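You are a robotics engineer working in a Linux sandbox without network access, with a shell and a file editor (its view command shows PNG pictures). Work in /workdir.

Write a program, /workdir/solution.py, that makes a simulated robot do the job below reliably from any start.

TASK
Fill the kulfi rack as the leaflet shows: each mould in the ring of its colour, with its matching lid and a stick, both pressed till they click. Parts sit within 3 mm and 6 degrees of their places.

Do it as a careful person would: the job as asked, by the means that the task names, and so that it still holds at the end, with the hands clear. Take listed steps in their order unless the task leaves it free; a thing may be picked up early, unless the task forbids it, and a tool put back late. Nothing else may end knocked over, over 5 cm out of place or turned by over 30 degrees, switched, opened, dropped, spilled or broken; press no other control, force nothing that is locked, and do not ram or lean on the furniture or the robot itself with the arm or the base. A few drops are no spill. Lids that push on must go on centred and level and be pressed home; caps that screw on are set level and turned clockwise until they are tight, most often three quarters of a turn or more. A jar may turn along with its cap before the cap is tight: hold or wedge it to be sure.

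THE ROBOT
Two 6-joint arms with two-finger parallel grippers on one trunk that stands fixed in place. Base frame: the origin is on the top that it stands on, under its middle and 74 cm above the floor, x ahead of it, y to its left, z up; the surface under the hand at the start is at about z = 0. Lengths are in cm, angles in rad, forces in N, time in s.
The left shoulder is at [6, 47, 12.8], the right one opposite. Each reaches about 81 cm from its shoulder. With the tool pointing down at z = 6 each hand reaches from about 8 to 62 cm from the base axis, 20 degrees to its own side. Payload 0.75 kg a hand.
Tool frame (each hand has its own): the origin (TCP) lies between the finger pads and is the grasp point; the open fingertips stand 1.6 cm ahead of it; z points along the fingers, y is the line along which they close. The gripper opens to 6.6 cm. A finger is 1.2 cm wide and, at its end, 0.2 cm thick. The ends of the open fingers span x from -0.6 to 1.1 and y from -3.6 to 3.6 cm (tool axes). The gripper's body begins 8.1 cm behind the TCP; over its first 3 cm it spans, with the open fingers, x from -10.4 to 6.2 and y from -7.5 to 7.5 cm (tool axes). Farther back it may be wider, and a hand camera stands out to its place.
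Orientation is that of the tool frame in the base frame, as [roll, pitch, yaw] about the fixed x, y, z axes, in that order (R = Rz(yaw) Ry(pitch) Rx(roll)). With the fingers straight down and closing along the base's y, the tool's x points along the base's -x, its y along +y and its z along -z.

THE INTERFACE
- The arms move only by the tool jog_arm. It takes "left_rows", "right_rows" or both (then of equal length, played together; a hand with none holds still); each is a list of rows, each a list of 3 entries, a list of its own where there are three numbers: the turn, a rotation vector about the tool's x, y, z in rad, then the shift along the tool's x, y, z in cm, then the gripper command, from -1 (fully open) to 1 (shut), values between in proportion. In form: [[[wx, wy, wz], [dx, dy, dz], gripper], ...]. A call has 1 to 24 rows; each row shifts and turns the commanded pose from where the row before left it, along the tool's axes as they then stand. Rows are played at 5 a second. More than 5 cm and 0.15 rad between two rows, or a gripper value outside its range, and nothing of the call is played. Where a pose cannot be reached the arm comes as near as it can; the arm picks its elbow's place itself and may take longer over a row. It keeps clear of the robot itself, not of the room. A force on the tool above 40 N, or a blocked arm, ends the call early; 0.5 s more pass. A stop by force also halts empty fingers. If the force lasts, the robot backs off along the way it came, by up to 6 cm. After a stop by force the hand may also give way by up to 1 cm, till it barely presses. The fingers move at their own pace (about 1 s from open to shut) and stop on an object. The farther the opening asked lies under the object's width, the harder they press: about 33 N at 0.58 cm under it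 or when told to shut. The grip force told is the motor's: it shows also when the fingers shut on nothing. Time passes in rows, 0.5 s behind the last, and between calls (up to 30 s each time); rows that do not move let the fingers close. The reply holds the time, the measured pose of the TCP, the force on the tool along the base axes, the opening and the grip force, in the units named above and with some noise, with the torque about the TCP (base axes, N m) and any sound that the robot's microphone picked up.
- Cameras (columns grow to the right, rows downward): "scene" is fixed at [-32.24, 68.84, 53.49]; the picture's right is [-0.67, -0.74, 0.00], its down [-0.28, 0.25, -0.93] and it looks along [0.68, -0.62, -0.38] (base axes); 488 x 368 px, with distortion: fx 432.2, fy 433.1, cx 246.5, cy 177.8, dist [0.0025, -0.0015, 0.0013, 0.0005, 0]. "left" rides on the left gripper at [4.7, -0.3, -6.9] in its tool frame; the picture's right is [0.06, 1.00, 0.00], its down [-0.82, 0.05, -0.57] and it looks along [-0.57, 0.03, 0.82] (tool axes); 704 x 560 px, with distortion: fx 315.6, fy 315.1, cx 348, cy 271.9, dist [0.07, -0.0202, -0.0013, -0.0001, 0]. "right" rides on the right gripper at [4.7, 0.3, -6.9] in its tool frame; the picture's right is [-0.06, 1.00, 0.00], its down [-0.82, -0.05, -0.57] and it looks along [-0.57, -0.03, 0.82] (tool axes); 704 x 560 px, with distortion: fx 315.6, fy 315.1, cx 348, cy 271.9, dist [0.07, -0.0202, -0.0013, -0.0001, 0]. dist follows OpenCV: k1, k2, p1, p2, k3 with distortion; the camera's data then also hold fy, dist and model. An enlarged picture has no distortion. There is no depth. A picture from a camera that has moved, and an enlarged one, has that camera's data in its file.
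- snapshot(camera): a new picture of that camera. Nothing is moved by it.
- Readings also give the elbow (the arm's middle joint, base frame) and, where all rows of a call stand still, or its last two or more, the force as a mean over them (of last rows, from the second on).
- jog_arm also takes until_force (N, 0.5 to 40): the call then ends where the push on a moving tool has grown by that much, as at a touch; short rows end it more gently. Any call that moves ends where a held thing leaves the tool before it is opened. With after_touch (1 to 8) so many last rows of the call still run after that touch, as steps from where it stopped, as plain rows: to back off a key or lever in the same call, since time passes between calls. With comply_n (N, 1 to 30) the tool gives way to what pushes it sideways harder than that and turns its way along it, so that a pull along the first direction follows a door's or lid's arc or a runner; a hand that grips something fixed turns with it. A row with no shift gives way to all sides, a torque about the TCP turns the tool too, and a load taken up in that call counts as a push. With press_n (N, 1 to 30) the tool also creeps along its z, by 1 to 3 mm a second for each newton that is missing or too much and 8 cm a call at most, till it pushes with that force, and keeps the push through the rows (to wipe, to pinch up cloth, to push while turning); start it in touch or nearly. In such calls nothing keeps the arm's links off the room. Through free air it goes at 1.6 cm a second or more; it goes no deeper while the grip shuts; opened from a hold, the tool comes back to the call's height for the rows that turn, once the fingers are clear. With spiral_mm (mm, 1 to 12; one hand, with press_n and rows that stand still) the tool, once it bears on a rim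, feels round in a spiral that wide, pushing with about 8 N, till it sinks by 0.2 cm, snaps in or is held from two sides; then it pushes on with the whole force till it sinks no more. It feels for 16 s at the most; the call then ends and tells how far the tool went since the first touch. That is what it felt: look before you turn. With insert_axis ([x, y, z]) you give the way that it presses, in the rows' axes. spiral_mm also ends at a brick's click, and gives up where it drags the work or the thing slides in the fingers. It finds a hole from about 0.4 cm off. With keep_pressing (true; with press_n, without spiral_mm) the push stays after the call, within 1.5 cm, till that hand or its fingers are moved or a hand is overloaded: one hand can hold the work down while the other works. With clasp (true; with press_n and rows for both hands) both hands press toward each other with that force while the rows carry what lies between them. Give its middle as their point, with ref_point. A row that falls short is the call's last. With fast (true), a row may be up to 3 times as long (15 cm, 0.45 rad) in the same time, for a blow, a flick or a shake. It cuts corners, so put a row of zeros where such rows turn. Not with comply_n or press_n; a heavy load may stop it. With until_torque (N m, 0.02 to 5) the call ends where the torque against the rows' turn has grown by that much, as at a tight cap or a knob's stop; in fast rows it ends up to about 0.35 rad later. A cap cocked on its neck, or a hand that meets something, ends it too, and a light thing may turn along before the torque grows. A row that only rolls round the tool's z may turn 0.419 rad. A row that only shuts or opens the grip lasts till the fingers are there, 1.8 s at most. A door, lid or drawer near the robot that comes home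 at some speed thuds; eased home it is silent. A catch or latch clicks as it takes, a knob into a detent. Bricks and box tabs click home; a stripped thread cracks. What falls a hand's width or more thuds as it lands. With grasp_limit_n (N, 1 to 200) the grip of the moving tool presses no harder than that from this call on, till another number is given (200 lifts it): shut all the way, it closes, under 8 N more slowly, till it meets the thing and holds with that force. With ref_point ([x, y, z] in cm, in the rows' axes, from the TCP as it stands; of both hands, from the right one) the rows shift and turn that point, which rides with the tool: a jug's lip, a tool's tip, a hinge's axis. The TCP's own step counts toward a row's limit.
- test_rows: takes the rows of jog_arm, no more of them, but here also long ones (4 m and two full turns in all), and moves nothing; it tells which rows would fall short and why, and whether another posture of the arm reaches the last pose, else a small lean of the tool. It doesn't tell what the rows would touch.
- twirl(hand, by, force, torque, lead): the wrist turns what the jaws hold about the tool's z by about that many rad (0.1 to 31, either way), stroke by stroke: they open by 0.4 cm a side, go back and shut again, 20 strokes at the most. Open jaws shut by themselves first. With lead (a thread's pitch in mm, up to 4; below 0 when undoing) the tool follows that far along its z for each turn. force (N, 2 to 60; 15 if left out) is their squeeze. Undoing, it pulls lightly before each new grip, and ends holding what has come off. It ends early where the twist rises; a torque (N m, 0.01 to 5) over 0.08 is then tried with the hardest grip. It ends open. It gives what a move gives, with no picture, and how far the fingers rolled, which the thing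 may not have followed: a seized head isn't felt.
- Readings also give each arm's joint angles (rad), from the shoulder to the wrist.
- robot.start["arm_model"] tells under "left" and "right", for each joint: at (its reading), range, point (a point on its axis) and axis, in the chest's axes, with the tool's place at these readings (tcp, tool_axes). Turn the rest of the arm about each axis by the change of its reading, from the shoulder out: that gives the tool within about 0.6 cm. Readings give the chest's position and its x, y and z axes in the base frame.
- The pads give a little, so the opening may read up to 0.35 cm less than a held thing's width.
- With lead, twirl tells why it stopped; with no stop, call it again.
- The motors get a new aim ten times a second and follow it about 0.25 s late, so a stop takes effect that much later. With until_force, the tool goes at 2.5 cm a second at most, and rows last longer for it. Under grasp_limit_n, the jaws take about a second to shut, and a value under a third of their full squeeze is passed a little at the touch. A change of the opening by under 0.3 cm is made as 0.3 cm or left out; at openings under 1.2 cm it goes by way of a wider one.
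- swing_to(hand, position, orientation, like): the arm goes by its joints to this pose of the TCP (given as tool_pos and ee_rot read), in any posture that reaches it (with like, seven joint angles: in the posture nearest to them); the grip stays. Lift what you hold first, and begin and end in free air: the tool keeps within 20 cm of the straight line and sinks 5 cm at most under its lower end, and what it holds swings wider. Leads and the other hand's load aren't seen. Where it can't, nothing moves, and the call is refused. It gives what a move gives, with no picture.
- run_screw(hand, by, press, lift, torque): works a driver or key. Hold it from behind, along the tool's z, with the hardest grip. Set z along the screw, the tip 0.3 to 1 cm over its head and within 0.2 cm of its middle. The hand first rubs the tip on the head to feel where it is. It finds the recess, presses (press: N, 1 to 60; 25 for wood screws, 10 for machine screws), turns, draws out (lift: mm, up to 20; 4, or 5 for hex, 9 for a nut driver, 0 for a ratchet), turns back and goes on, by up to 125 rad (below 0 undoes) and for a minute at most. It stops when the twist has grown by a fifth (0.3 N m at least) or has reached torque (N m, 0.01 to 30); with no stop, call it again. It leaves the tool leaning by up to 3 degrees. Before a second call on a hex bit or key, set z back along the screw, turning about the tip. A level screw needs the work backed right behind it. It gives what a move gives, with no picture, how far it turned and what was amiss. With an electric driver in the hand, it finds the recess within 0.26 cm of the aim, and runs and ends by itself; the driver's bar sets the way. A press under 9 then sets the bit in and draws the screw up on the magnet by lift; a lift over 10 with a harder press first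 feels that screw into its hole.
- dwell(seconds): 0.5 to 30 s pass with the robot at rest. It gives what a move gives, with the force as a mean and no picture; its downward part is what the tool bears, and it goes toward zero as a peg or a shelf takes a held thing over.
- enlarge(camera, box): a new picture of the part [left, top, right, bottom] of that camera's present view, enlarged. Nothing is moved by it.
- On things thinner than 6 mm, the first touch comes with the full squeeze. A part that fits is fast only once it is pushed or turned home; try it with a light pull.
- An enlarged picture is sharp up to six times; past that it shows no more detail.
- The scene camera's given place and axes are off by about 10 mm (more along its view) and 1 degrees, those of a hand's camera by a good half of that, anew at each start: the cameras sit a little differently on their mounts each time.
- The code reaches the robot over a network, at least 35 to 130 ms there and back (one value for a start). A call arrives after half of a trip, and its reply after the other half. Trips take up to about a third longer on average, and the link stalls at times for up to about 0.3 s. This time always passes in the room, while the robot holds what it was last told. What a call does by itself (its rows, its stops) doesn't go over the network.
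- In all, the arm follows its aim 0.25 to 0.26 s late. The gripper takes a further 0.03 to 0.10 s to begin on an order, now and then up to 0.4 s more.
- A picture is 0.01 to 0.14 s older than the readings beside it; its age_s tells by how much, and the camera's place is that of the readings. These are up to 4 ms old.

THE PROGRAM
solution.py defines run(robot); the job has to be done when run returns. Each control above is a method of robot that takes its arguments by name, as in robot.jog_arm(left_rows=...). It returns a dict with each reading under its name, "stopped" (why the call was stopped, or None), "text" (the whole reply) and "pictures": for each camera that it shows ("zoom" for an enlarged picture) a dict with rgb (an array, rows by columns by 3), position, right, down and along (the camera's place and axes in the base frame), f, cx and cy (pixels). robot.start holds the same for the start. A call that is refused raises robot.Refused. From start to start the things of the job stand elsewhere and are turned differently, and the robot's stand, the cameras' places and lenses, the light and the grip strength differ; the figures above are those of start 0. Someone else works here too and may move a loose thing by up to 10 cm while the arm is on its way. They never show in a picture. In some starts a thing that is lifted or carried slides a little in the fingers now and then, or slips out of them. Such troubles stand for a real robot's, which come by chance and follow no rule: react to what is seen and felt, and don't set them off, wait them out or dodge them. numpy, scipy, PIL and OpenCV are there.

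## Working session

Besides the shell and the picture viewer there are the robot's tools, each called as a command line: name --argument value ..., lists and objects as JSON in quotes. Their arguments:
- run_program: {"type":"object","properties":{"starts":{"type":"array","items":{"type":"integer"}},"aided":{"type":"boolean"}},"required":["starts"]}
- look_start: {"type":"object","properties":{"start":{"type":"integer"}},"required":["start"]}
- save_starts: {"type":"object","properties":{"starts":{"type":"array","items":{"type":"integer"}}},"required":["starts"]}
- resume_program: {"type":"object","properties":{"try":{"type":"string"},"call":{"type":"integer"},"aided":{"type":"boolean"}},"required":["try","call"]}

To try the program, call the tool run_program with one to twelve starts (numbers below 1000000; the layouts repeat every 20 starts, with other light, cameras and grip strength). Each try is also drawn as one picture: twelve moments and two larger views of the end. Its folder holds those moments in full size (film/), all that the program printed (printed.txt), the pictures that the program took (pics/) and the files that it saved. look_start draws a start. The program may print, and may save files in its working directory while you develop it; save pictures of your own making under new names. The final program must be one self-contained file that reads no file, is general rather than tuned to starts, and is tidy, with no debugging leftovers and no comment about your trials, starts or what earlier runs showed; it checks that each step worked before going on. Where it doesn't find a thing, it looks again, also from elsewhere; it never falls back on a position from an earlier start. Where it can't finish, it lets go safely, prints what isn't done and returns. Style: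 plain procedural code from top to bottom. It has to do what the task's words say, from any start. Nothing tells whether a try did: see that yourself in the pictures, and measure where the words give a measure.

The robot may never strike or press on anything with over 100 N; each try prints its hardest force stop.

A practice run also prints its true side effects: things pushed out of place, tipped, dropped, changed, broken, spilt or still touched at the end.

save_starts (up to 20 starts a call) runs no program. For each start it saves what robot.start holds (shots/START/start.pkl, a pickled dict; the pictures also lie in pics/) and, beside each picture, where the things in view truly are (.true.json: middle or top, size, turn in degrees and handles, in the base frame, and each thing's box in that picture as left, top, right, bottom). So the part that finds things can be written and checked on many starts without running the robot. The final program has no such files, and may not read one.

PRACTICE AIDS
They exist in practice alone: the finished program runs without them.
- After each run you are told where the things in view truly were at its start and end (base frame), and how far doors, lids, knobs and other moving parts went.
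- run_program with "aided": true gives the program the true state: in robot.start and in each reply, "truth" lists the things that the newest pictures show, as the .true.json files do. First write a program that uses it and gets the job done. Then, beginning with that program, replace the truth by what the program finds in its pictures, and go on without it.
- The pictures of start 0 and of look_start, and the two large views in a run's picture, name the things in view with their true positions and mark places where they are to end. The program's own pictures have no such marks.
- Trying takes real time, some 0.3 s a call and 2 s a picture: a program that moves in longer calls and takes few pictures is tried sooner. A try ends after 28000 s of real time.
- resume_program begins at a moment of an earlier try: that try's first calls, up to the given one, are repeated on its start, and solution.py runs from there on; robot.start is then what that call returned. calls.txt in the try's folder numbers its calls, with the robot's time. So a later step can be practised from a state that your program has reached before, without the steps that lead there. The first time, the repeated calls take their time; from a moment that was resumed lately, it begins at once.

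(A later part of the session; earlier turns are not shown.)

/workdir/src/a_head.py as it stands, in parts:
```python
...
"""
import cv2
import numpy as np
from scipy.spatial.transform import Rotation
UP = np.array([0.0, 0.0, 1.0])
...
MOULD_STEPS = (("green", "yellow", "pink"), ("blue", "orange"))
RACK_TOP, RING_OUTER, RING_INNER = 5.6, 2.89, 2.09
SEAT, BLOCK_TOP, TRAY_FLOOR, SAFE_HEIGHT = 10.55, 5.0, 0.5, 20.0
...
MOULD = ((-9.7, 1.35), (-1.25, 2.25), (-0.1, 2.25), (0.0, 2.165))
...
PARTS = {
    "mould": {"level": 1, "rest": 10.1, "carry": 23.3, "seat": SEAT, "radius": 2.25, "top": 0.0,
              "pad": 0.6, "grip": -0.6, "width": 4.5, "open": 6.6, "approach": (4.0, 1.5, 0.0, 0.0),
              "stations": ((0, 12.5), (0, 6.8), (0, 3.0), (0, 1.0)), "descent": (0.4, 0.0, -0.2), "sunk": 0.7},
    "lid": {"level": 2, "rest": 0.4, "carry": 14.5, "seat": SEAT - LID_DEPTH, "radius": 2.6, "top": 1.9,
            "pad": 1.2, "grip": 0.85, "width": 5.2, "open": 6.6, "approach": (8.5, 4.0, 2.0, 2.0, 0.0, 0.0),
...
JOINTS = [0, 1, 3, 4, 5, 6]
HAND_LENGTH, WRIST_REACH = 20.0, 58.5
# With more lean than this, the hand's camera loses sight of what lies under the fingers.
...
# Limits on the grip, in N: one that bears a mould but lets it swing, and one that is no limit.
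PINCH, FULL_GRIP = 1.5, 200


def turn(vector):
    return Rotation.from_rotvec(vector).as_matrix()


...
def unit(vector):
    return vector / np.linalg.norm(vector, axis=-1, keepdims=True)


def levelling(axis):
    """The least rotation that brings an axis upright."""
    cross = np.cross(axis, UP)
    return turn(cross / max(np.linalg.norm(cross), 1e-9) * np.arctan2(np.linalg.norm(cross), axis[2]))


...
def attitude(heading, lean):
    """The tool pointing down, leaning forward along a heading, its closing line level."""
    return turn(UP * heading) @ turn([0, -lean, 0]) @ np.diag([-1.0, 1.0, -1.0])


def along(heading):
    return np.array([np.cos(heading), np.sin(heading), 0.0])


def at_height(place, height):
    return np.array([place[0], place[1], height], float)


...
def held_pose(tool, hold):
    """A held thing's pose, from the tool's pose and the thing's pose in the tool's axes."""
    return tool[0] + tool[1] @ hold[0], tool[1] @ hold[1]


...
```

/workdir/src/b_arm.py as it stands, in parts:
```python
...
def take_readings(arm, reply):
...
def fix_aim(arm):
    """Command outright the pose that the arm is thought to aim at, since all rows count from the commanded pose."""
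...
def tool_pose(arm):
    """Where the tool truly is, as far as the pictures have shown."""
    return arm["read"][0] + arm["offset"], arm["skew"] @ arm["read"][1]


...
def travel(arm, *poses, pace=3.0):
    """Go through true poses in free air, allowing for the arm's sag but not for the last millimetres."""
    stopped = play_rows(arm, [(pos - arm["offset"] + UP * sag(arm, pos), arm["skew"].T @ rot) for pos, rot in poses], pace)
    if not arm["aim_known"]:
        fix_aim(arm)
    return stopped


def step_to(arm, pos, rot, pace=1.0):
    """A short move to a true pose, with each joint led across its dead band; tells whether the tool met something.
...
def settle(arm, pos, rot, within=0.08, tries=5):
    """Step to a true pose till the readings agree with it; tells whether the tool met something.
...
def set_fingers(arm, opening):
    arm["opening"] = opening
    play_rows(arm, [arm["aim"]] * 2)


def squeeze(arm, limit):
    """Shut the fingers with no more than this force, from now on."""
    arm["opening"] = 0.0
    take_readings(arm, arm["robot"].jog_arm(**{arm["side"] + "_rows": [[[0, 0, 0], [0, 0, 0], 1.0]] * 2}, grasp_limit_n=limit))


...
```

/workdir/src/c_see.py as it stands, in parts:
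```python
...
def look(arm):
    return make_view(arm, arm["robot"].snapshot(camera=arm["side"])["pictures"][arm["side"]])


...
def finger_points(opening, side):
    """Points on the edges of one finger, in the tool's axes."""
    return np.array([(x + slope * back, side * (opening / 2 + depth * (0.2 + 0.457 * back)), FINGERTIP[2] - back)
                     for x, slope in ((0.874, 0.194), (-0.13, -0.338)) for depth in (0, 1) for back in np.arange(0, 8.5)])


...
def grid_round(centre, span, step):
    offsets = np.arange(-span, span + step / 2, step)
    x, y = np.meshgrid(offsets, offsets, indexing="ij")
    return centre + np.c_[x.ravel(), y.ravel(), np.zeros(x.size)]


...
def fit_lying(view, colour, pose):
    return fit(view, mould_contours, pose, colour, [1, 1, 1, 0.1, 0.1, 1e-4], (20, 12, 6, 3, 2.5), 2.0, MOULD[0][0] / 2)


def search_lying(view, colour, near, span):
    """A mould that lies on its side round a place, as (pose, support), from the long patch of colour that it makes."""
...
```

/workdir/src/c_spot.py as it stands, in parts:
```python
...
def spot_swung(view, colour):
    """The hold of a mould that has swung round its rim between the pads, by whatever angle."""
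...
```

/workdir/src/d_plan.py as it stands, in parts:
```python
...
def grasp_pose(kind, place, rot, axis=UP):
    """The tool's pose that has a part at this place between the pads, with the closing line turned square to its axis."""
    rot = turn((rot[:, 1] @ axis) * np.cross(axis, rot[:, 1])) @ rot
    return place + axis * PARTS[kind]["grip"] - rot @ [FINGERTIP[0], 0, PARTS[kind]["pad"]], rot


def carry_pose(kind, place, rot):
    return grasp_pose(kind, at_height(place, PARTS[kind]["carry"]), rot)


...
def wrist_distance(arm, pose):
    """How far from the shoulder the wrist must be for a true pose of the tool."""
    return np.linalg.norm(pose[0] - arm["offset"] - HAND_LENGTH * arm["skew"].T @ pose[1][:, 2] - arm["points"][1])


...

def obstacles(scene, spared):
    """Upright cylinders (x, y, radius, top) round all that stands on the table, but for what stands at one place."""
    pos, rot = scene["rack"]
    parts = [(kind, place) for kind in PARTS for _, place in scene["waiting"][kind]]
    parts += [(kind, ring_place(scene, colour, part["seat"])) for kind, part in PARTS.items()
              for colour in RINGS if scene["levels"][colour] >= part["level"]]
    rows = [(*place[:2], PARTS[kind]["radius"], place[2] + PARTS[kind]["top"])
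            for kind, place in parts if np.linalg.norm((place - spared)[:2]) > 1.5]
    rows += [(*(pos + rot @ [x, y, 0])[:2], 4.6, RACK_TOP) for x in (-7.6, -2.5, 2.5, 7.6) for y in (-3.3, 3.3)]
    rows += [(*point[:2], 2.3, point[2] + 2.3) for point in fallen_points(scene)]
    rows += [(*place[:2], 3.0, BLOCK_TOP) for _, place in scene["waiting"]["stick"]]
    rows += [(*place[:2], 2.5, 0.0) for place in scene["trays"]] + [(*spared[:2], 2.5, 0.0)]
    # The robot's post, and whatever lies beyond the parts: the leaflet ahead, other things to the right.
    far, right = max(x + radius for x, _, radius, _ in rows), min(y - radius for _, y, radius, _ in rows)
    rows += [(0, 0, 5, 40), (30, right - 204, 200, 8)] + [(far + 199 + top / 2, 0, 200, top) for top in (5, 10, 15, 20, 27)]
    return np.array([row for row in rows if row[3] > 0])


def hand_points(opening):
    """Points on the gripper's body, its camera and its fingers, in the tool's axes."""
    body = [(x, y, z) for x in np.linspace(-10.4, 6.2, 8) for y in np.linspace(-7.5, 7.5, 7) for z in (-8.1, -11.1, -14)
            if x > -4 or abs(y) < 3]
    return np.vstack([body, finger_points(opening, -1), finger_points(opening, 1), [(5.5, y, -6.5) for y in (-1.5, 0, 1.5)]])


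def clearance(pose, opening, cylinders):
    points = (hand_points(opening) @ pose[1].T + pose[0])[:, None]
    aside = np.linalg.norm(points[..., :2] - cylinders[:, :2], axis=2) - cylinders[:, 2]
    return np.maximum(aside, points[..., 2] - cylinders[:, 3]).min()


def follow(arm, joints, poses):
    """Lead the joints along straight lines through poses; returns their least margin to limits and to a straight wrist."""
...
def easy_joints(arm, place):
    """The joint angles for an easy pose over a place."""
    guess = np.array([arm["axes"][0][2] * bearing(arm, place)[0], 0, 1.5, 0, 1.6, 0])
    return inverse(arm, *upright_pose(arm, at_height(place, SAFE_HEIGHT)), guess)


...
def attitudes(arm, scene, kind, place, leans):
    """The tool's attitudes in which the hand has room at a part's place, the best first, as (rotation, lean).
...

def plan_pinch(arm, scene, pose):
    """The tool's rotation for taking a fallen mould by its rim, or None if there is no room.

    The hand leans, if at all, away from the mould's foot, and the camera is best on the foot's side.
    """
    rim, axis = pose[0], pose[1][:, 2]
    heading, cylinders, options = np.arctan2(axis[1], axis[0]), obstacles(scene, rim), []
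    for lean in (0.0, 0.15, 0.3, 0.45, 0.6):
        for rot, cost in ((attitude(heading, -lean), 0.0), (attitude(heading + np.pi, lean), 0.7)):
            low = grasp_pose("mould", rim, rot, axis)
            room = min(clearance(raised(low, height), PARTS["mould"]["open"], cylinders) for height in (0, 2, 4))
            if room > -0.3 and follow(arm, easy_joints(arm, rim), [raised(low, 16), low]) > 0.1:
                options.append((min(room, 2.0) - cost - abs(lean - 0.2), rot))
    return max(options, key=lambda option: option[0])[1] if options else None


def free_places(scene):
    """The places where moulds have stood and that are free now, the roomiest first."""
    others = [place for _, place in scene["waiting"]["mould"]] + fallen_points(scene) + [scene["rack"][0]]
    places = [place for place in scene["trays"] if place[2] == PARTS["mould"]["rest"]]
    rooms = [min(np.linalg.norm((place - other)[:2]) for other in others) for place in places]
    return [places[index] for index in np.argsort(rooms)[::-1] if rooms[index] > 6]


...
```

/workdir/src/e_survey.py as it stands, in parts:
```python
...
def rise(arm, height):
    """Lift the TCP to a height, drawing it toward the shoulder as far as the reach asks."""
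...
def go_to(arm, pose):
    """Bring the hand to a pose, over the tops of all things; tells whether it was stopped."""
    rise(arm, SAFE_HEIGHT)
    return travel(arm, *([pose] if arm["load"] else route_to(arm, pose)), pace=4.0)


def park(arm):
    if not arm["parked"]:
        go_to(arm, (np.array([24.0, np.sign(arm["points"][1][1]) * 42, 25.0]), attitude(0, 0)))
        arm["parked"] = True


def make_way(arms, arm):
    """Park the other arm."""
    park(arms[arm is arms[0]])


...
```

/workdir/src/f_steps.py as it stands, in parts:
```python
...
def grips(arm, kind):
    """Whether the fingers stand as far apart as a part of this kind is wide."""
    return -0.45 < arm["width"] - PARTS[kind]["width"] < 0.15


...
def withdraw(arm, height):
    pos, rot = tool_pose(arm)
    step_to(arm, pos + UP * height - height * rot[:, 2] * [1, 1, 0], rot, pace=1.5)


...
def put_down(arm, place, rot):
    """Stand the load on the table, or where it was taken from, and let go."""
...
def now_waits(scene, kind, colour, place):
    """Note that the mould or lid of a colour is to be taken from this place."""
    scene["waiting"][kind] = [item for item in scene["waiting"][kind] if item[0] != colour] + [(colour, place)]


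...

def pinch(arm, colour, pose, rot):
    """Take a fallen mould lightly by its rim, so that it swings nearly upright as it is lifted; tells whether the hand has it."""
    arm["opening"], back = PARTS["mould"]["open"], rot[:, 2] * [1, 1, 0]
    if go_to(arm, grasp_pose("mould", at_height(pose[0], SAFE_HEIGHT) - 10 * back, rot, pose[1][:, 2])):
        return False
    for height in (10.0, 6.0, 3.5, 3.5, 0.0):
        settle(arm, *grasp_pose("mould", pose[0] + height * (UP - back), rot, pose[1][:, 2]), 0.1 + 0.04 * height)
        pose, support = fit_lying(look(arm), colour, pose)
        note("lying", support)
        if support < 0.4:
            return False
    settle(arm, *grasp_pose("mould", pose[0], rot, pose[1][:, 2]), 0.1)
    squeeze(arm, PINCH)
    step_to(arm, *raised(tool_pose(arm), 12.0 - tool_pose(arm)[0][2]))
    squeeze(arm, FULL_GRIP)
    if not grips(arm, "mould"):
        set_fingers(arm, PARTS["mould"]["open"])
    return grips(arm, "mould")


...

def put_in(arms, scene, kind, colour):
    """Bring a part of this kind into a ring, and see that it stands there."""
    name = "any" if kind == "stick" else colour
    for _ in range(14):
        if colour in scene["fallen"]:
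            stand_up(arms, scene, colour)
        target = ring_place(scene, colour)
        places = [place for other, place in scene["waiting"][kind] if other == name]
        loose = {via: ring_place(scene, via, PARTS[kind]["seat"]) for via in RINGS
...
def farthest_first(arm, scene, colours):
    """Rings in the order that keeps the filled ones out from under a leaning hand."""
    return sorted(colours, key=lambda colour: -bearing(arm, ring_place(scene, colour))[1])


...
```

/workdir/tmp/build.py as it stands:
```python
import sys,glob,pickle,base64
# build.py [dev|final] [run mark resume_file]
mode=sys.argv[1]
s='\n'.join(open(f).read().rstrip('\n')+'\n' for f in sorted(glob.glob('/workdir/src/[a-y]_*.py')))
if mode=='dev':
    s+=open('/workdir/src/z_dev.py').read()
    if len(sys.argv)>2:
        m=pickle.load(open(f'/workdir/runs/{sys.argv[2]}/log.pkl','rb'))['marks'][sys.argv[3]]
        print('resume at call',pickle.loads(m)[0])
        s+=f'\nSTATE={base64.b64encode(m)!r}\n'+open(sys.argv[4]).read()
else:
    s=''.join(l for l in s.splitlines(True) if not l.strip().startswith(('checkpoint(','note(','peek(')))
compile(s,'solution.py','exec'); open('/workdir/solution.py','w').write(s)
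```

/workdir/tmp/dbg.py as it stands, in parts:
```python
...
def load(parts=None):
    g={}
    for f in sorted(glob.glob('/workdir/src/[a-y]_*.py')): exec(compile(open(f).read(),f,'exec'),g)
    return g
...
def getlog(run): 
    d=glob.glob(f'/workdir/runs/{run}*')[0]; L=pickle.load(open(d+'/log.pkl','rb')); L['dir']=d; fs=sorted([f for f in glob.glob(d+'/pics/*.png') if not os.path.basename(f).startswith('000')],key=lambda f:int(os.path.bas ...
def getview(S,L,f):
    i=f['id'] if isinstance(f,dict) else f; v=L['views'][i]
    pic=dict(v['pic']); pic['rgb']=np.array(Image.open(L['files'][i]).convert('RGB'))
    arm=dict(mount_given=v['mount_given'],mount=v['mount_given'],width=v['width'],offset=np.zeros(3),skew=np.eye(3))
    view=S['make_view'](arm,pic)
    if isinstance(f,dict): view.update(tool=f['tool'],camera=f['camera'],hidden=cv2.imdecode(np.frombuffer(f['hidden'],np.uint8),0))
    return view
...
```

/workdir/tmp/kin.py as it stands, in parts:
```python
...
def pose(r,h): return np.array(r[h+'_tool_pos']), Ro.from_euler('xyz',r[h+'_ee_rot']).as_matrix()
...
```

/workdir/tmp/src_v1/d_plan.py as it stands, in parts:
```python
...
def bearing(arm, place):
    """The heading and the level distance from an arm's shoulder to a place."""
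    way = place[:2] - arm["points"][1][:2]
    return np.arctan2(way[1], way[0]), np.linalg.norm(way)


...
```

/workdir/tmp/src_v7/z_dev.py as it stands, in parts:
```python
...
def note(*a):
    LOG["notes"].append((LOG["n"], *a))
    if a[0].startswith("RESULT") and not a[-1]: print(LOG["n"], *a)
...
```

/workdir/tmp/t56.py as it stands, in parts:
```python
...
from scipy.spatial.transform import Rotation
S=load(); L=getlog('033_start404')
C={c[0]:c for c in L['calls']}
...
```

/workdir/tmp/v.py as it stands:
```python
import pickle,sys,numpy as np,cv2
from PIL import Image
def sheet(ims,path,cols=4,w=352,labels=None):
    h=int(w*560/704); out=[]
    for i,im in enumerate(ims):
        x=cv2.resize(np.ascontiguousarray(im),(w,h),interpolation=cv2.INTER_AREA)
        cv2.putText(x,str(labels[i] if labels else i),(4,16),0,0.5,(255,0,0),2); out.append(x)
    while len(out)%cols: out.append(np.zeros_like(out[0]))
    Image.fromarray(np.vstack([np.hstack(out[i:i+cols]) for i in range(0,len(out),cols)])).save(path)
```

View /workdir/tmp/scenes0.png

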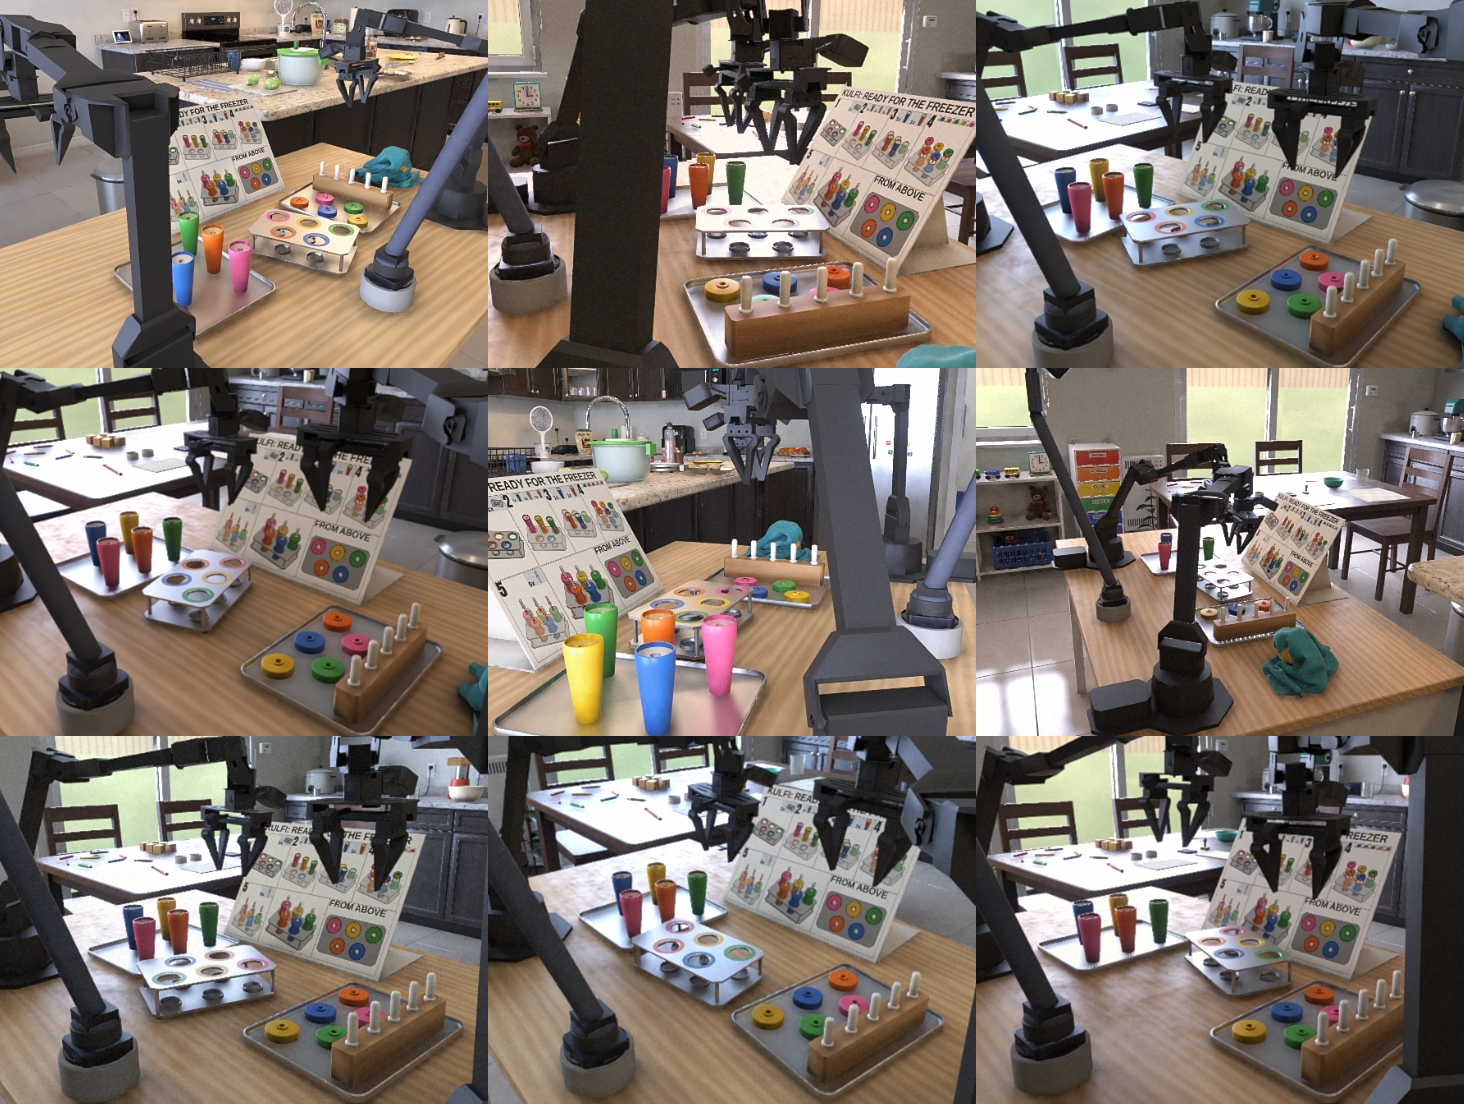

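```bash
cd /workdir && cp -r src tmp/src_v8a && python3 - <<'E'
import re
p='src/d_plan.py'; s=open(p).read()
old=s[s.index('def hand_points'):s.index('def clearance')]
new='''def hand_points(opening):
    """Points on the gripper's body, its camera and its fingers, in the tool's axes."""
    body = [(x, y, z) for x in np.linspace(-10.4, 6.2, 8) for y in np.linspace(-7.5, 7.5, 7) for z in (-8.1, -11.1, -14)
            if x > -4 or abs(y) < 3]
    edges = np.vstack([finger_points(opening, -1), finger_points(opening, 1)])
    return np.vstack([body, edges, edges * [0, 1, 1], [(5.5, y, -6.5) for y in (-1.5, 0, 1.5)]])


'''
s=s.replace(old,new)
old=s[s.index('def plan_pinch'):s.index('def free_places')]
new='''def pinch_pose(pose, depth, rot, height=0.0):
    """The tool's pose for gripping a fallen mould so far down from its rim, or drawn back from there by a height."""
    return grasp_pose("mould", pose[0] - depth * pose[1][:, 2] - height * rot[:, 2], rot, pose[1][:, 2])


def plan_pinch(arm, scene, pose, depths):
    """At which of these depths, and with what rotation of the tool, a fallen mould is best gripped; or None if there is no room.

    At the rim the hand leans, if at all, away from the mould's foot.
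    """
    axis = pose[1][:, 2]
    heading, cylinders, options = np.arctan2(axis[1], axis[0]), obstacles(scene, pose[0]), []
    for depth, lean, roll in product(depths, np.arange(-0.6, 0.7, 0.2), np.arange(-0.3, 0.4, 0.15)):
        for rot, cost in ((attitude(heading, -lean), 0.0), (attitude(heading + np.pi, lean), 0.5)):
            rot = turn(axis * roll) @ rot
            room = min(clearance(pinch_pose(pose, depth, rot, height), PINCH_OPENING, cylinders) for height in (0, 2, 4, 7))
            if room > 0 and (depth or lean > -0.1) and wrist_distance(arm, pinch_pose(pose, depth, rot)) > WRIST_NEAREST:
                options.append((min(room, 1.5) - cost - abs(lean - 0.2) - 2 * abs(roll) - 1.5 * (depth > 0), depth, rot))
    for _, depth, rot in sorted(options, key=lambda option: -option[0]):
        if follow(arm, easy_joints(arm, pose[0]), [pinch_pose(pose, depth, rot, height) for height in (18, 0)]) > 0.1:
            return depth, rot
    return None


'''
s=s.replace(old,new); open(p,'w').write(s)
p='src/a_head.py'; s=open(p).read()
s=s.replace("import cv2\n","from itertools import product\n\nimport cv2\n",1)
s=s.replace("HAND_LENGTH, WRIST_REACH = 20.0, 58.5","HAND_LENGTH, WRIST_NEAREST, WRIST_REACH = 20.0, 20.0, 58.5")
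s=s.replace("PINCH, FULL_GRIP = 1.5, 200","PINCH, FULL_GRIP = 1.5, 200\nPINCH_OPENING = 5.6")
open(p,'w').write(s)
E
cat > tmp/t57.py <<'E'
import sys; sys.path.insert(0,'/workdir/tmp')
from dbg import *
from multiprocessing import Pool
S=load(); globals().update({k:S[k] for k in 'along unit levelling UP in_rack bearing'.split()})
runs=[os.path.basename(d) for d in sorted(glob.glob('/workdir/runs/033*'))]
M=[pickle.loads(getlog(r)['marks']['surveyed']) for r in runs]
def case(i):
    rng=np.random.default_rng(i); n,arms,scene=pickle.loads(pickle.dumps(M[i%len(M)])); arm=arms[0]
    order=[c for g in S['MOULD_STEPS'] for c in S['farthest_first'](arm,scene,g)]; k=rng.integers(5); W=dict(scene['waiting']['mould'])
    for c in order[:k]: scene['levels'][c]=1
    scene['waiting']['mould']=[(c,W[c]) for c in order[k+1:]]
    way=rng.uniform(0,2*np.pi)
    for _ in range(200):
        mid=W[order[k]]*[1,1,0]+along(way+rng.normal()*0.3)*rng.uniform(3,11)+UP*2.0; ax=unit(along(way+rng.normal()*0.6)+0.09*UP); rim=mid+4.85*ax
        pts=[(rim-d*ax,2.25-0.093*d) for d in np.arange(0.5,9.8,1)]
        loc=[(np.abs((p-scene['rack'][0])@scene['rack'][1])[:2]-[11.3,6.8],r) for p,r in pts]
        if all(np.linalg.norm(np.maximum(l,0))>r for l,r in loc) and all(np.linalg.norm((p-q)[:2])>r+1.6 for p,r in pts for _,q in scene['waiting']['mould']): break
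    else: return None
    t=time.time(); pl=S['plan_pinch'](arm,scene,(rim,levelling(ax).T),(0,2.5,5,7.5))
    return (i,k,mid.round(0),round(np.degrees(np.arctan2(ax[1],ax[0]))),None if pl is None else pl[0],None if pl is None else round(np.degrees(np.arcsin(pl[1][2,1]))),round(time.time()-t,1))
if __name__=='__main__':
    R=[r for r in Pool(8).map(case,range(int(sys.argv[1]))) if r]
    from collections import Counter
    print(len(R),Counter(r[4] for r in R),Counter(abs(r[5]) for r in R if r[5] is not None),max(r[6] for r in R))
    for r in [r for r in R if r[4] is None][:25]: print(r)
E
nproc; time python3 tmp/t57.py 200
```

```text
2
200 Counter({0: 149, 7.5: 31, 5: 13, 2.5: 4, None: 3}) Counter({0: 149, 9: 29, 17: 19}) 2.0
(31, np.int64(2), array([30., 35.,  2.]), 51, None, None, 1.7)
(42, np.int64(0), array([36., 35.,  2.]), -176, None, None, 1.7)
(165, np.int64(2), array([36., 21.,  2.]), 171, None, None, 1.7)
real	0m43.640s
user	1m26.241s
sys	0m0.141s
```

```bash
cd /workdir && python3 - <<'E'
p='src/f_steps.py'; s=open(p).read()
old=s[s.index('def pinch(arm'):s.index('def put_in(')]
new='''def reach_round(arm, colour, pose, depth, rot):
    """Bring the open fingers round a fallen mould, so far down from its rim, by pictures; tells whether they got there."""
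    arm["opening"], axis = PINCH_OPENING, pose[1][:, 2]
    if go_to(arm, pinch_pose(pose, 4.0, rot, 18.0)):
        return False
    pose, support = search_lying(look(arm), colour, pose[0] + axis * MOULD[0][0] / 2, 8)
    for height in (9.0, 4.0, 4.0, 2.5, 1.5, 0.7, 0.0):
        note("lying", height, support)
        if support < 0.4 or pose[1][:, 2] @ axis < 0.9:
            break
        if settle(arm, *pinch_pose(pose, depth, rot, height), 0.1 + 0.04 * height, 3):
            withdraw(arm, 0.25)
            break
        if height > 2:
            pose, support = fit_lying(look(arm), colour, pose)
    there = np.linalg.norm(tool_pose(arm)[0] - pinch_pose(pose, depth, rot)[0]) < 0.9
    if not there:
        withdraw(arm, 8.0)
    return there


def lay_aside(arm, scene):
    """Grip the fallen mould that lies between the fingers, and lay it down where there is room."""
    start, rot = tool_pose(arm)
    set_fingers(arm, 0.0)
    withdraw(arm, 6.0)
    spot = roomy_spot(arm, scene, start, rot)
    rise(arm, SAFE_HEIGHT)
    travel(arm, (at_height(spot, SAFE_HEIGHT), rot))
    for height in (5.0, 2.5, 1.8, 1.2, 0.6, 0.1):
        if step_to(arm, spot + UP * height, rot, 2.0):
            break
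    set_fingers(arm, PINCH_OPENING)
    withdraw(arm, 6.0)


def swing_up(arm, scene, colour):
    """Lift a fallen mould lightly by its rim, so that it swings nearly upright, and stand it in a free place."""
    here = at_height(tool_pose(arm)[0], PARTS["mould"]["rest"] - TRAY_FLOOR)
    squeeze(arm, PINCH)
    withdraw(arm, 10.0)
    squeeze(arm, FULL_GRIP)
    if not grips(arm, "mould"):
        set_fingers(arm, PINCH_OPENING)
        note("RESULT pinch", colour, False)
        return
    rise(arm, PARTS["mould"]["carry"])
    hold = spot_swung(look(arm), colour)
    lean = np.arctan2(-hold[1][0, 2], -hold[1][2, 2])
    upright = levelling(held_pose(tool_pose(arm), hold)[1][:, 2]) @ tool_pose(arm)[1]
    options = ((place, rot) for place in free_places(scene) + [here] for rot, _ in attitudes(arm, scene, "mould", place, [(lean, 0)])
               if follow(arm, arm["joints"], [carry_pose("mould", place, rot), grasp_pose("mould", place, rot)]) > 0.1)
    place, rot = next(options, (here, upright))
    arm["load"] = {"kind": "mould", "colour": colour, "hold": hold, "support": 0.0, "place": place, "rot": rot, "lean": lean}
    note("RESULT stand", colour, "lean", round(np.degrees(lean)), "slid", ((np.array([0.37, 0, 0.6]) - hold[0]) @ hold[1][:, 2] + 0.6).round(2), place, False)
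    put_down(arm, place, rot)
    now_waits(scene, "mould", colour, place)


def stand_up(arms, scene, colour):
    """Stand a fallen mould on its foot again or, if its rim is out of reach, lay it where it is not."""
    arm, pose = arms[0], scene["fallen"].pop(colour)
    plans = [plan_pinch(arm, scene, pose, depths) for depths in (PINCH_DEPTHS, PINCH_DEPTHS[1:])]
    if not plans[0]:
        raise RuntimeError(f"the {colour} mould has fallen where the hand cannot get at it")
    make_way(arms, arm)
    for depth, rot in filter(None, plans):
        note("RESULT plan", colour, pose[0].round(1), depth, rot[:, 2].round(2), False)
        if reach_round(arm, colour, pose, depth, rot):
            if depth:
                lay_aside(arm, scene)
            else:
                swing_up(arm, scene, colour)
            return


'''
s=s.replace(old,new); open(p,'w').write(s)
p='src/d_plan.py'; s=open(p).read()
s=s.replace('''def free_places(scene):''','''def roomy_spot(arm, scene, start, rot):
    """A place before the arm, far from all things, to which the TCP can be shifted from a start at the same height."""
    cylinders = obstacles(scene, start)
    spots = [spot for spot in grid_round(np.array([36.0, 42.0, start[2]]), 12, 3) if 26 < bearing(arm, spot)[1] < 42]
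    rooms = [min(14, (np.linalg.norm(spot[:2] - cylinders[:, :2], axis=1) - cylinders[:, 2]).min()) - 0.1 * np.linalg.norm(spot - start)
             for spot in spots]
    options = (spots[index] for index in np.argsort(rooms)[::-1])
    return next((spot for spot in options if follow(arm, arm["joints"], [(at_height(spot, SAFE_HEIGHT), rot), (spot, rot)]) > 0.1), start)


def free_places(scene):''')
open(p,'w').write(s)
p='src/a_head.py'; s=open(p).read()
s=s.replace("PINCH_OPENING = 5.6","# How far the fingers open for a fallen mould, and how far down from its rim they may take it.\nPINCH_OPENING, PINCH_DEPTHS = 5.6, (0.0, 3.0, 5.0, 7.0)")
open(p,'w').write(s)
E
cat > tmp/x3.py <<'E'
def resume(arms, scene):
    arm = arms[0]; robot = arm["robot"]; scene["fallen"] = {}
    for a in arms:
        take_readings(a, robot.start); a["aim"] = a["read"]; a["parked"] = a is arms[1]
    arm["opening"] = 6.6; fix_aim(arm)
    order = [c for g in MOULD_STEPS for c in farthest_first(arm, scene, g)]; k = order.index(WHICH)
    for c in order[:k]: scene["levels"][c] = 1
    scene["waiting"]["mould"] = []
    try: put_in(arms, scene, "mould", WHICH)
    finally: park(arm)
E
(cat tmp/x3.py; echo 'WHICH="pink"') > tmp/x4.py; python3 tmp/build.py dev 033_start402 surveyed tmp/x4.py; sed -n 160,168p runs/033_start402/calls.txt
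```

```text
resume at call 18
160 179.1 s jog_arm
161 180.5 s jog_arm
162 182.2 s dwell
163 183.4 s jog_arm
164 184.9 s jog_arm
165 187.0 s jog_arm
166 188.1 s dwell
167 188.3 s snapshot
168 191.0 s jog_arm
```

resume_program --try "033_start402" --call 164 --aided true

```text
start 402: the program ran to its end; ended at 192 s after 5 calls; force stops 0; side effects: none; picture: runs/034_start402/film.png
truly, at the start (base frame, cm): kulfi rack middle [33.5, 11.3, 2.8], turned -29.0 degrees; pink kulfi mould middle [24.5, 31.0, 5.3], turned -90.0 degrees; yellow kulfi mould middle [37.5, 41.5, 5.3], turned -90.0 degrees; green kulfi mould middle [41.5, 31.0, 5.3], turned -90.0 degrees; orange kulfi mould middle [33.0, 31.0, 5.3], turned -90.0 degrees; blue kulfi mould middle [28.5, 41.5, 5.3], turned -90.0 degrees; pink mould lid middle [37.2, -18.5, 1.2], turned -93.0 degrees; kulfi stick middle [22.8, -24.7, 4.9], turned -93.0 degrees; yellow mould lid middle [24.2, -11.5, 1.2], turned -93.0 degrees; kulfi stick middle [27.6, -24.9, 4.9], turned -93.0 degrees; green mould lid middle [28.2, -18.0, 1.2], turned -93.0 degrees; kulfi stick middle [32.4, -25.1, 4.9], turned -93.0 degrees; orange mould lid middle [41.8, -12.3, 1.2], turned -93.0 degrees; kulfi stick middle [37.2, -25.4, 4.9], turned -93.0 degrees; blue mould lid middle [33.0, -11.9, 1.2], turned -93.0 degrees; kulfi stick middle [42.0, -25.6, 4.9], turned -93.0 degrees
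truly, at the end (base frame, cm): kulfi rack middle [33.5, 11.3, 2.8], turned -29.0 degrees; pink kulfi mould middle [23.4, 21.7, 2.5], turned 156.0 degrees; yellow kulfi mould middle [35.1, 14.2, 5.8], turned -128.0 degrees; green kulfi mould middle [41.9, 10.4, 5.8], turned -153.0 degrees; orange kulfi mould middle [33.0, 31.0, 5.3], turned -90.0 degrees; blue kulfi mould middle [28.5, 41.5, 5.3], turned -90.0 degrees; pink mould lid middle [37.2, -18.5, 1.2], turned -93.0 degrees; kulfi stick middle [22.8, -24.7, 4.9], turned -93.0 degrees; yellow mould lid middle [24.2, -11.5, 1.2], turned -93.0 degrees; kulfi stick middle [27.6, -24.9, 4.9], turned -93.0 degrees; green mould lid middle [28.2, -18.0, 1.2], turned -93.0 degrees; kulfi stick middle [32.4, -25.1, 4.9], turned -93.0 degrees; orange mould lid middle [41.8, -12.3, 1.2], turned -93.0 degrees; kulfi stick middle [37.2, -25.4, 4.9], turned -93.0 degrees; blue mould lid middle [33.0, -11.9, 1.2], turned -93.0 degrees; kulfi stick middle [42.0, -25.6, 4.9], turned -93.0 degrees
Traceback (most recent call last):
  File "solution.py", line 1641, in run
    resume(arms, scene)
    ~~~~~~^^^^^^^^^^^^^
  File "solution.py", line 1673, in resume
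    try: put_in(arms, scene, "mould", WHICH)
         ~~~~~~^^^^^^^^^^^^^^^^^^^^^^^^^^^^^
  File "solution.py", line 1457, in put_in
    stand_up(arms, scene, colour)
    ~~~~~~~~^^^^^^^^^^^^^^^^^^^^^
  File "solution.py", line 1440, in stand_up
    raise RuntimeError(f"the {colour} mould has fallen where the hand cannot get at it")
RuntimeError: the pink mould has fallen where the hand cannot get at it

cpu 2 calls 23
```

```bash
cd /workdir && cat > tmp/t58.py <<'E'
import sys; sys.path.insert(0,'/workdir/tmp')
from dbg import *
S=load(); globals().update({k:S[k] for k in 'along unit levelling UP in_rack bearing'.split()})
ims=[]
for run,c in (('033_start402','pink'),('033_start405','pink'),('033_start406','green')):
    L=getlog(run); n,arms,scene=pickle.loads(L['marks']['surveyed']); i=list(L['views'])[-1]
    f=max([f for f in L['fits'] if f['id']==i and f['by']=='fit_lying'],key=lambda f:f['support']); rim,rot=f['pose']
    loc=lambda p:((p-scene['rack'][0])@scene['rack'][1]+[0,0,5.6])
    T=[c_ for c_ in L['calls'] if c_[0]==i][0][3]['truth']; T=T['things'] if isinstance(T,dict) else T
    t=[t for t in T if t['name'].startswith(c+' kulfi')][0]
    print(run,f['support'],'rim',rim,'local rim',loc(rim),'foot',loc(rim-9.7*rot[:,2]),'mid',rim-4.85*rot[:,2],'true',t['centre'],t['tilt'])
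    im=np.array(Image.open(L['files'][i]).convert('RGB')); u=S['project'](getview(S,L,f),rim-4.85*rot[:,2]).astype(int)
    x=np.clip(u[0],120,584); y=np.clip(u[1],100,460); ims.append(im[y-100:y+100,x-120:x+120])
sheet(ims,'/workdir/tmp/a.png',cols=3,w=560)
E
python3 tmp/t58.py
```

```text
033_start402 0.9690721649484536 rim [21.54 17.25  2.18] local rim [-13.31  -0.64   2.18] foot [-14.25   9.01   2.39] mid [23.46 21.71  2.28] true [23.4, 21.7, 2.5] 94
033_start405 0.8690476190476191 rim [31.19 19.54  2.01] local rim [12.39  2.61  2.01] foot [18.   10.5   2.67] mid [26.8  21.56  2.34] true [26.9, 22.2, 2.5] 94
033_start406 0.9484536082474226 rim [40.15 14.49  1.94] local rim [-11.87  -8.06   1.94] foot [ -4.26 -14.07   1.63] mid [37.56 18.59  1.79] true [37.5, 18.6, 1.9] 84
```

```bash
cd /workdir && python3 - <<'E'
p='src/d_plan.py'; s=open(p).read()
s=s.replace('''def obstacles(scene, spared):
    """Upright cylinders (x, y, radius, top) round all that stands on the table, but for what stands at one place."""''','''def obstacles(scene, spared, margin=1.0):
    """Upright cylinders (x, y, radius, top) round all that stands on the table, but for what stands at one place.

    The rack is given a margin.
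    """''')
s=s.replace('''[(*(pos + rot @ [x, y, 0])[:2], 4.6, RACK_TOP) for x in (-7.6, -2.5, 2.5, 7.6) for y in (-3.3, 3.3)]''','''[(*(pos + rot @ [x, y, 0])[:2], 2.4 + margin, RACK_TOP) for x in np.linspace(-9, 9, 9) for y in np.linspace(-4.5, 4.5, 5)]''')
s=s.replace('''def plan_pinch(''','''def pinch_opening(depth):
    return PARTS["mould"]["width"] + 1.1 - 0.19 * depth


def plan_pinch(''')
s=s.replace("obstacles(scene, pose[0]), []","obstacles(scene, pose[0], 0.0), []").replace("height), PINCH_OPENING, cylinders)","height), pinch_opening(depth), cylinders)")
open(p,'w').write(s)
p='src/a_head.py'; s=open(p).read()
s=s.replace("# How far the fingers open for a fallen mould, and how far down from its rim they may take it.\nPINCH_OPENING, PINCH_DEPTHS = 5.6, (0.0, 3.0, 5.0, 7.0)","# How far down from its rim a fallen mould may be gripped.\nPINCH_DEPTHS = (0.0, 3.0, 5.5, 7.8)")
open(p,'w').write(s)
p='src/f_steps.py'; s=open(p).read()
s=s.replace('arm["opening"], axis = PINCH_OPENING, pose[1][:, 2]','arm["opening"], axis = pinch_opening(depth), pose[1][:, 2]')
s=s.replace('''        set_fingers(arm, PINCH_OPENING)
        note("RESULT pinch"''','''        set_fingers(arm, PARTS["mould"]["open"])
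        note("RESULT pinch"''')
old=s[s.index('def lay_aside'):s.index('def swing_up')]
s=s.replace(old,'''def lay_aside(arm, scene):
    """Grip the fallen mould that lies between the fingers, and lay it down where there is room."""
    (start, rot), opening = tool_pose(arm), arm["opening"]
    set_fingers(arm, 0.0)
    withdraw(arm, 6.0)
    if arm["width"] > MOULD[0][1]:
        rise(arm, SAFE_HEIGHT)
        spot = roomy_spot(arm, scene, start, rot)
        travel(arm, (at_height(spot, SAFE_HEIGHT), rot))
        for height in (5.0, 2.5, 1.8, 1.2, 0.6, 0.1):
            if step_to(arm, spot + UP * height, rot, 2.0):
                break
    set_fingers(arm, opening)
    withdraw(arm, 6.0)


''')
open(p,'w').write(s)
p='tmp/t57.py'; s=open(p).read()
s=s.replace("(0,2.5,5,7.5)","S['PINCH_DEPTHS']").replace("if all(np.linalg.norm(np.maximum(l,0))>r for l,r in loc) and","if (0.5 if len(sys.argv)>2 else 99)>min(np.linalg.norm(np.maximum(l,0))-r for l,r in loc)>-0.3 and").replace("    for _ in range(200):\n","    for _ in range(3000):\n        if len(sys.argv)>2: way=rng.uniform(0,2*np.pi)\n")
open(p,'w').write(s)
E
time python3 tmp/t57.py 100 touch; cat > tmp/t59.py <<'E'
import sys; sys.path.insert(0,'/workdir/tmp')
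from dbg import *
S=load()
for run,c in (('033_start402','pink'),('033_start405','pink'),('033_start406','green'),('033_start404','orange')):
    L=getlog(run); n,arms,scene=pickle.loads(L['marks']['surveyed']); i=list(L['views'])[-1] if c!='orange' else 246; arm=arms[0]
    f=max([f for f in L['fits'] if f['id']==i and f['by']=='fit_lying'],key=lambda f:f['support'])
    order=[c for g in S['MOULD_STEPS'] for c in S['farthest_first'](arm,scene,g)]; k=order.index(c); W=dict(scene['waiting']['mould'])
    for d in order[:k]: scene['levels'][d]=1
    scene['waiting']['mould']=[(d,W[d]) for d in order[k+1:]]
    t=time.time(); pl=S['plan_pinch'](arm,scene,f['pose'],S['PINCH_DEPTHS']); print(run,pl and (pl[0],pl[1][:,2],pl[1][:,1]),time.time()-t)
E
python3 tmp/t59.py
```

```text
68 Counter({7.8: 23, 0.0: 21, 5.5: 19, 3.0: 4, None: 1}) Counter({0: 48, 9: 11, 17: 8}) 3.7
(94, np.int64(0), array([33., 24.,  2.]), -41, None, None, 1.6)
033_start402 (7.8, array([ 0.19, -0.3 , -0.94]), array([ 0.87, -0.38,  0.3 ])) 0.7228057384490967
033_start405 (7.8, array([ 0.18, -0.08, -0.98]), array([0.42, 0.91, 0.  ])) 0.7342257499694824
033_start406 (7.8, array([-0.35,  0.02, -0.94]), array([ 0.81,  0.5 , -0.3 ])) 0.7656381130218506
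033_start404 (0.0, array([ 0.33,  0.12, -0.94]), array([-0.57, -0.77, -0.29])) 0.7435545921325684
real	0m33.640s
user	1m3.213s
sys	0m0.122s
```

```bash
cd /workdir && python3 tmp/build.py dev 033_start402 surveyed tmp/x4.py
```

```text
resume at call 18
```

resume_program --try "033_start402" --call 164 --aided true

```text
start 402: the program ran to its end; ended at 301 s after 91 calls; force stops 0; side effects: none; picture: runs/035_start402/film.png
truly, at the start (base frame, cm): kulfi rack middle [33.5, 11.3, 2.8], turned -29.0 degrees; pink kulfi mould middle [24.5, 31.0, 5.3], turned -90.0 degrees; yellow kulfi mould middle [37.5, 41.5, 5.3], turned -90.0 degrees; green kulfi mould middle [41.5, 31.0, 5.3], turned -90.0 degrees; orange kulfi mould middle [33.0, 31.0, 5.3], turned -90.0 degrees; blue kulfi mould middle [28.5, 41.5, 5.3], turned -90.0 degrees; pink mould lid middle [37.2, -18.5, 1.2], turned -93.0 degrees; kulfi stick middle [22.8, -24.7, 4.9], turned -93.0 degrees; yellow mould lid middle [24.2, -11.5, 1.2], turned -93.0 degrees; kulfi stick middle [27.6, -24.9, 4.9], turned -93.0 degrees; green mould lid middle [28.2, -18.0, 1.2], turned -93.0 degrees; kulfi stick middle [32.4, -25.1, 4.9], turned -93.0 degrees; orange mould lid middle [41.8, -12.3, 1.2], turned -93.0 degrees; kulfi stick middle [37.2, -25.4, 4.9], turned -93.0 degrees; blue mould lid middle [33.0, -11.9, 1.2], turned -93.0 degrees; kulfi stick middle [42.0, -25.6, 4.9], turned -93.0 degrees
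truly, at the end (base frame, cm): kulfi rack middle [33.5, 11.3, 2.8], turned -29.0 degrees; pink kulfi mould middle [28.4, 17.9, 5.8], turned 148.0 degrees; yellow kulfi mould middle [35.1, 14.2, 5.8], turned -128.0 degrees; green kulfi mould middle [41.9, 10.4, 5.8], turned -153.0 degrees; orange kulfi mould middle [33.0, 31.0, 5.3], turned -90.0 degrees; blue kulfi mould middle [28.5, 41.5, 5.3], turned -90.0 degrees; pink mould lid middle [37.2, -18.5, 1.2], turned -93.0 degrees; kulfi stick middle [22.8, -24.7, 4.9], turned -93.0 degrees; yellow mould lid middle [24.2, -11.5, 1.2], turned -93.0 degrees; kulfi stick middle [27.6, -24.9, 4.9], turned -93.0 degrees; green mould lid middle [28.2, -18.0, 1.2], turned -93.0 degrees; kulfi stick middle [32.4, -25.1, 4.9], turned -93.0 degrees; orange mould lid middle [41.8, -12.3, 1.2], turned -93.0 degrees; kulfi stick middle [37.2, -25.4, 4.9], turned -93.0 degrees; blue mould lid middle [33.0, -11.9, 1.2], turned -93.0 degrees; kulfi stick middle [42.0, -25.6, 4.9], turned -93.0 degrees
22 RESULT plan pink [21.6 17.2  2.1] 7.8 [ 0.19 -0.3  -0.94] False
57 RESULT plan pink [35.  47.2  3.9] 0.0 [ 0.  0. -1.] False
STOP 74 stopped in row 7 (left hand): the held thing left the tool; the commanded pose is now the measured one ['step_to:255', 'withdraw:1168', 'swing_up:1424', 'stand_up:1456']
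76 RESULT pinch pink False
cpu 10 calls 109
```

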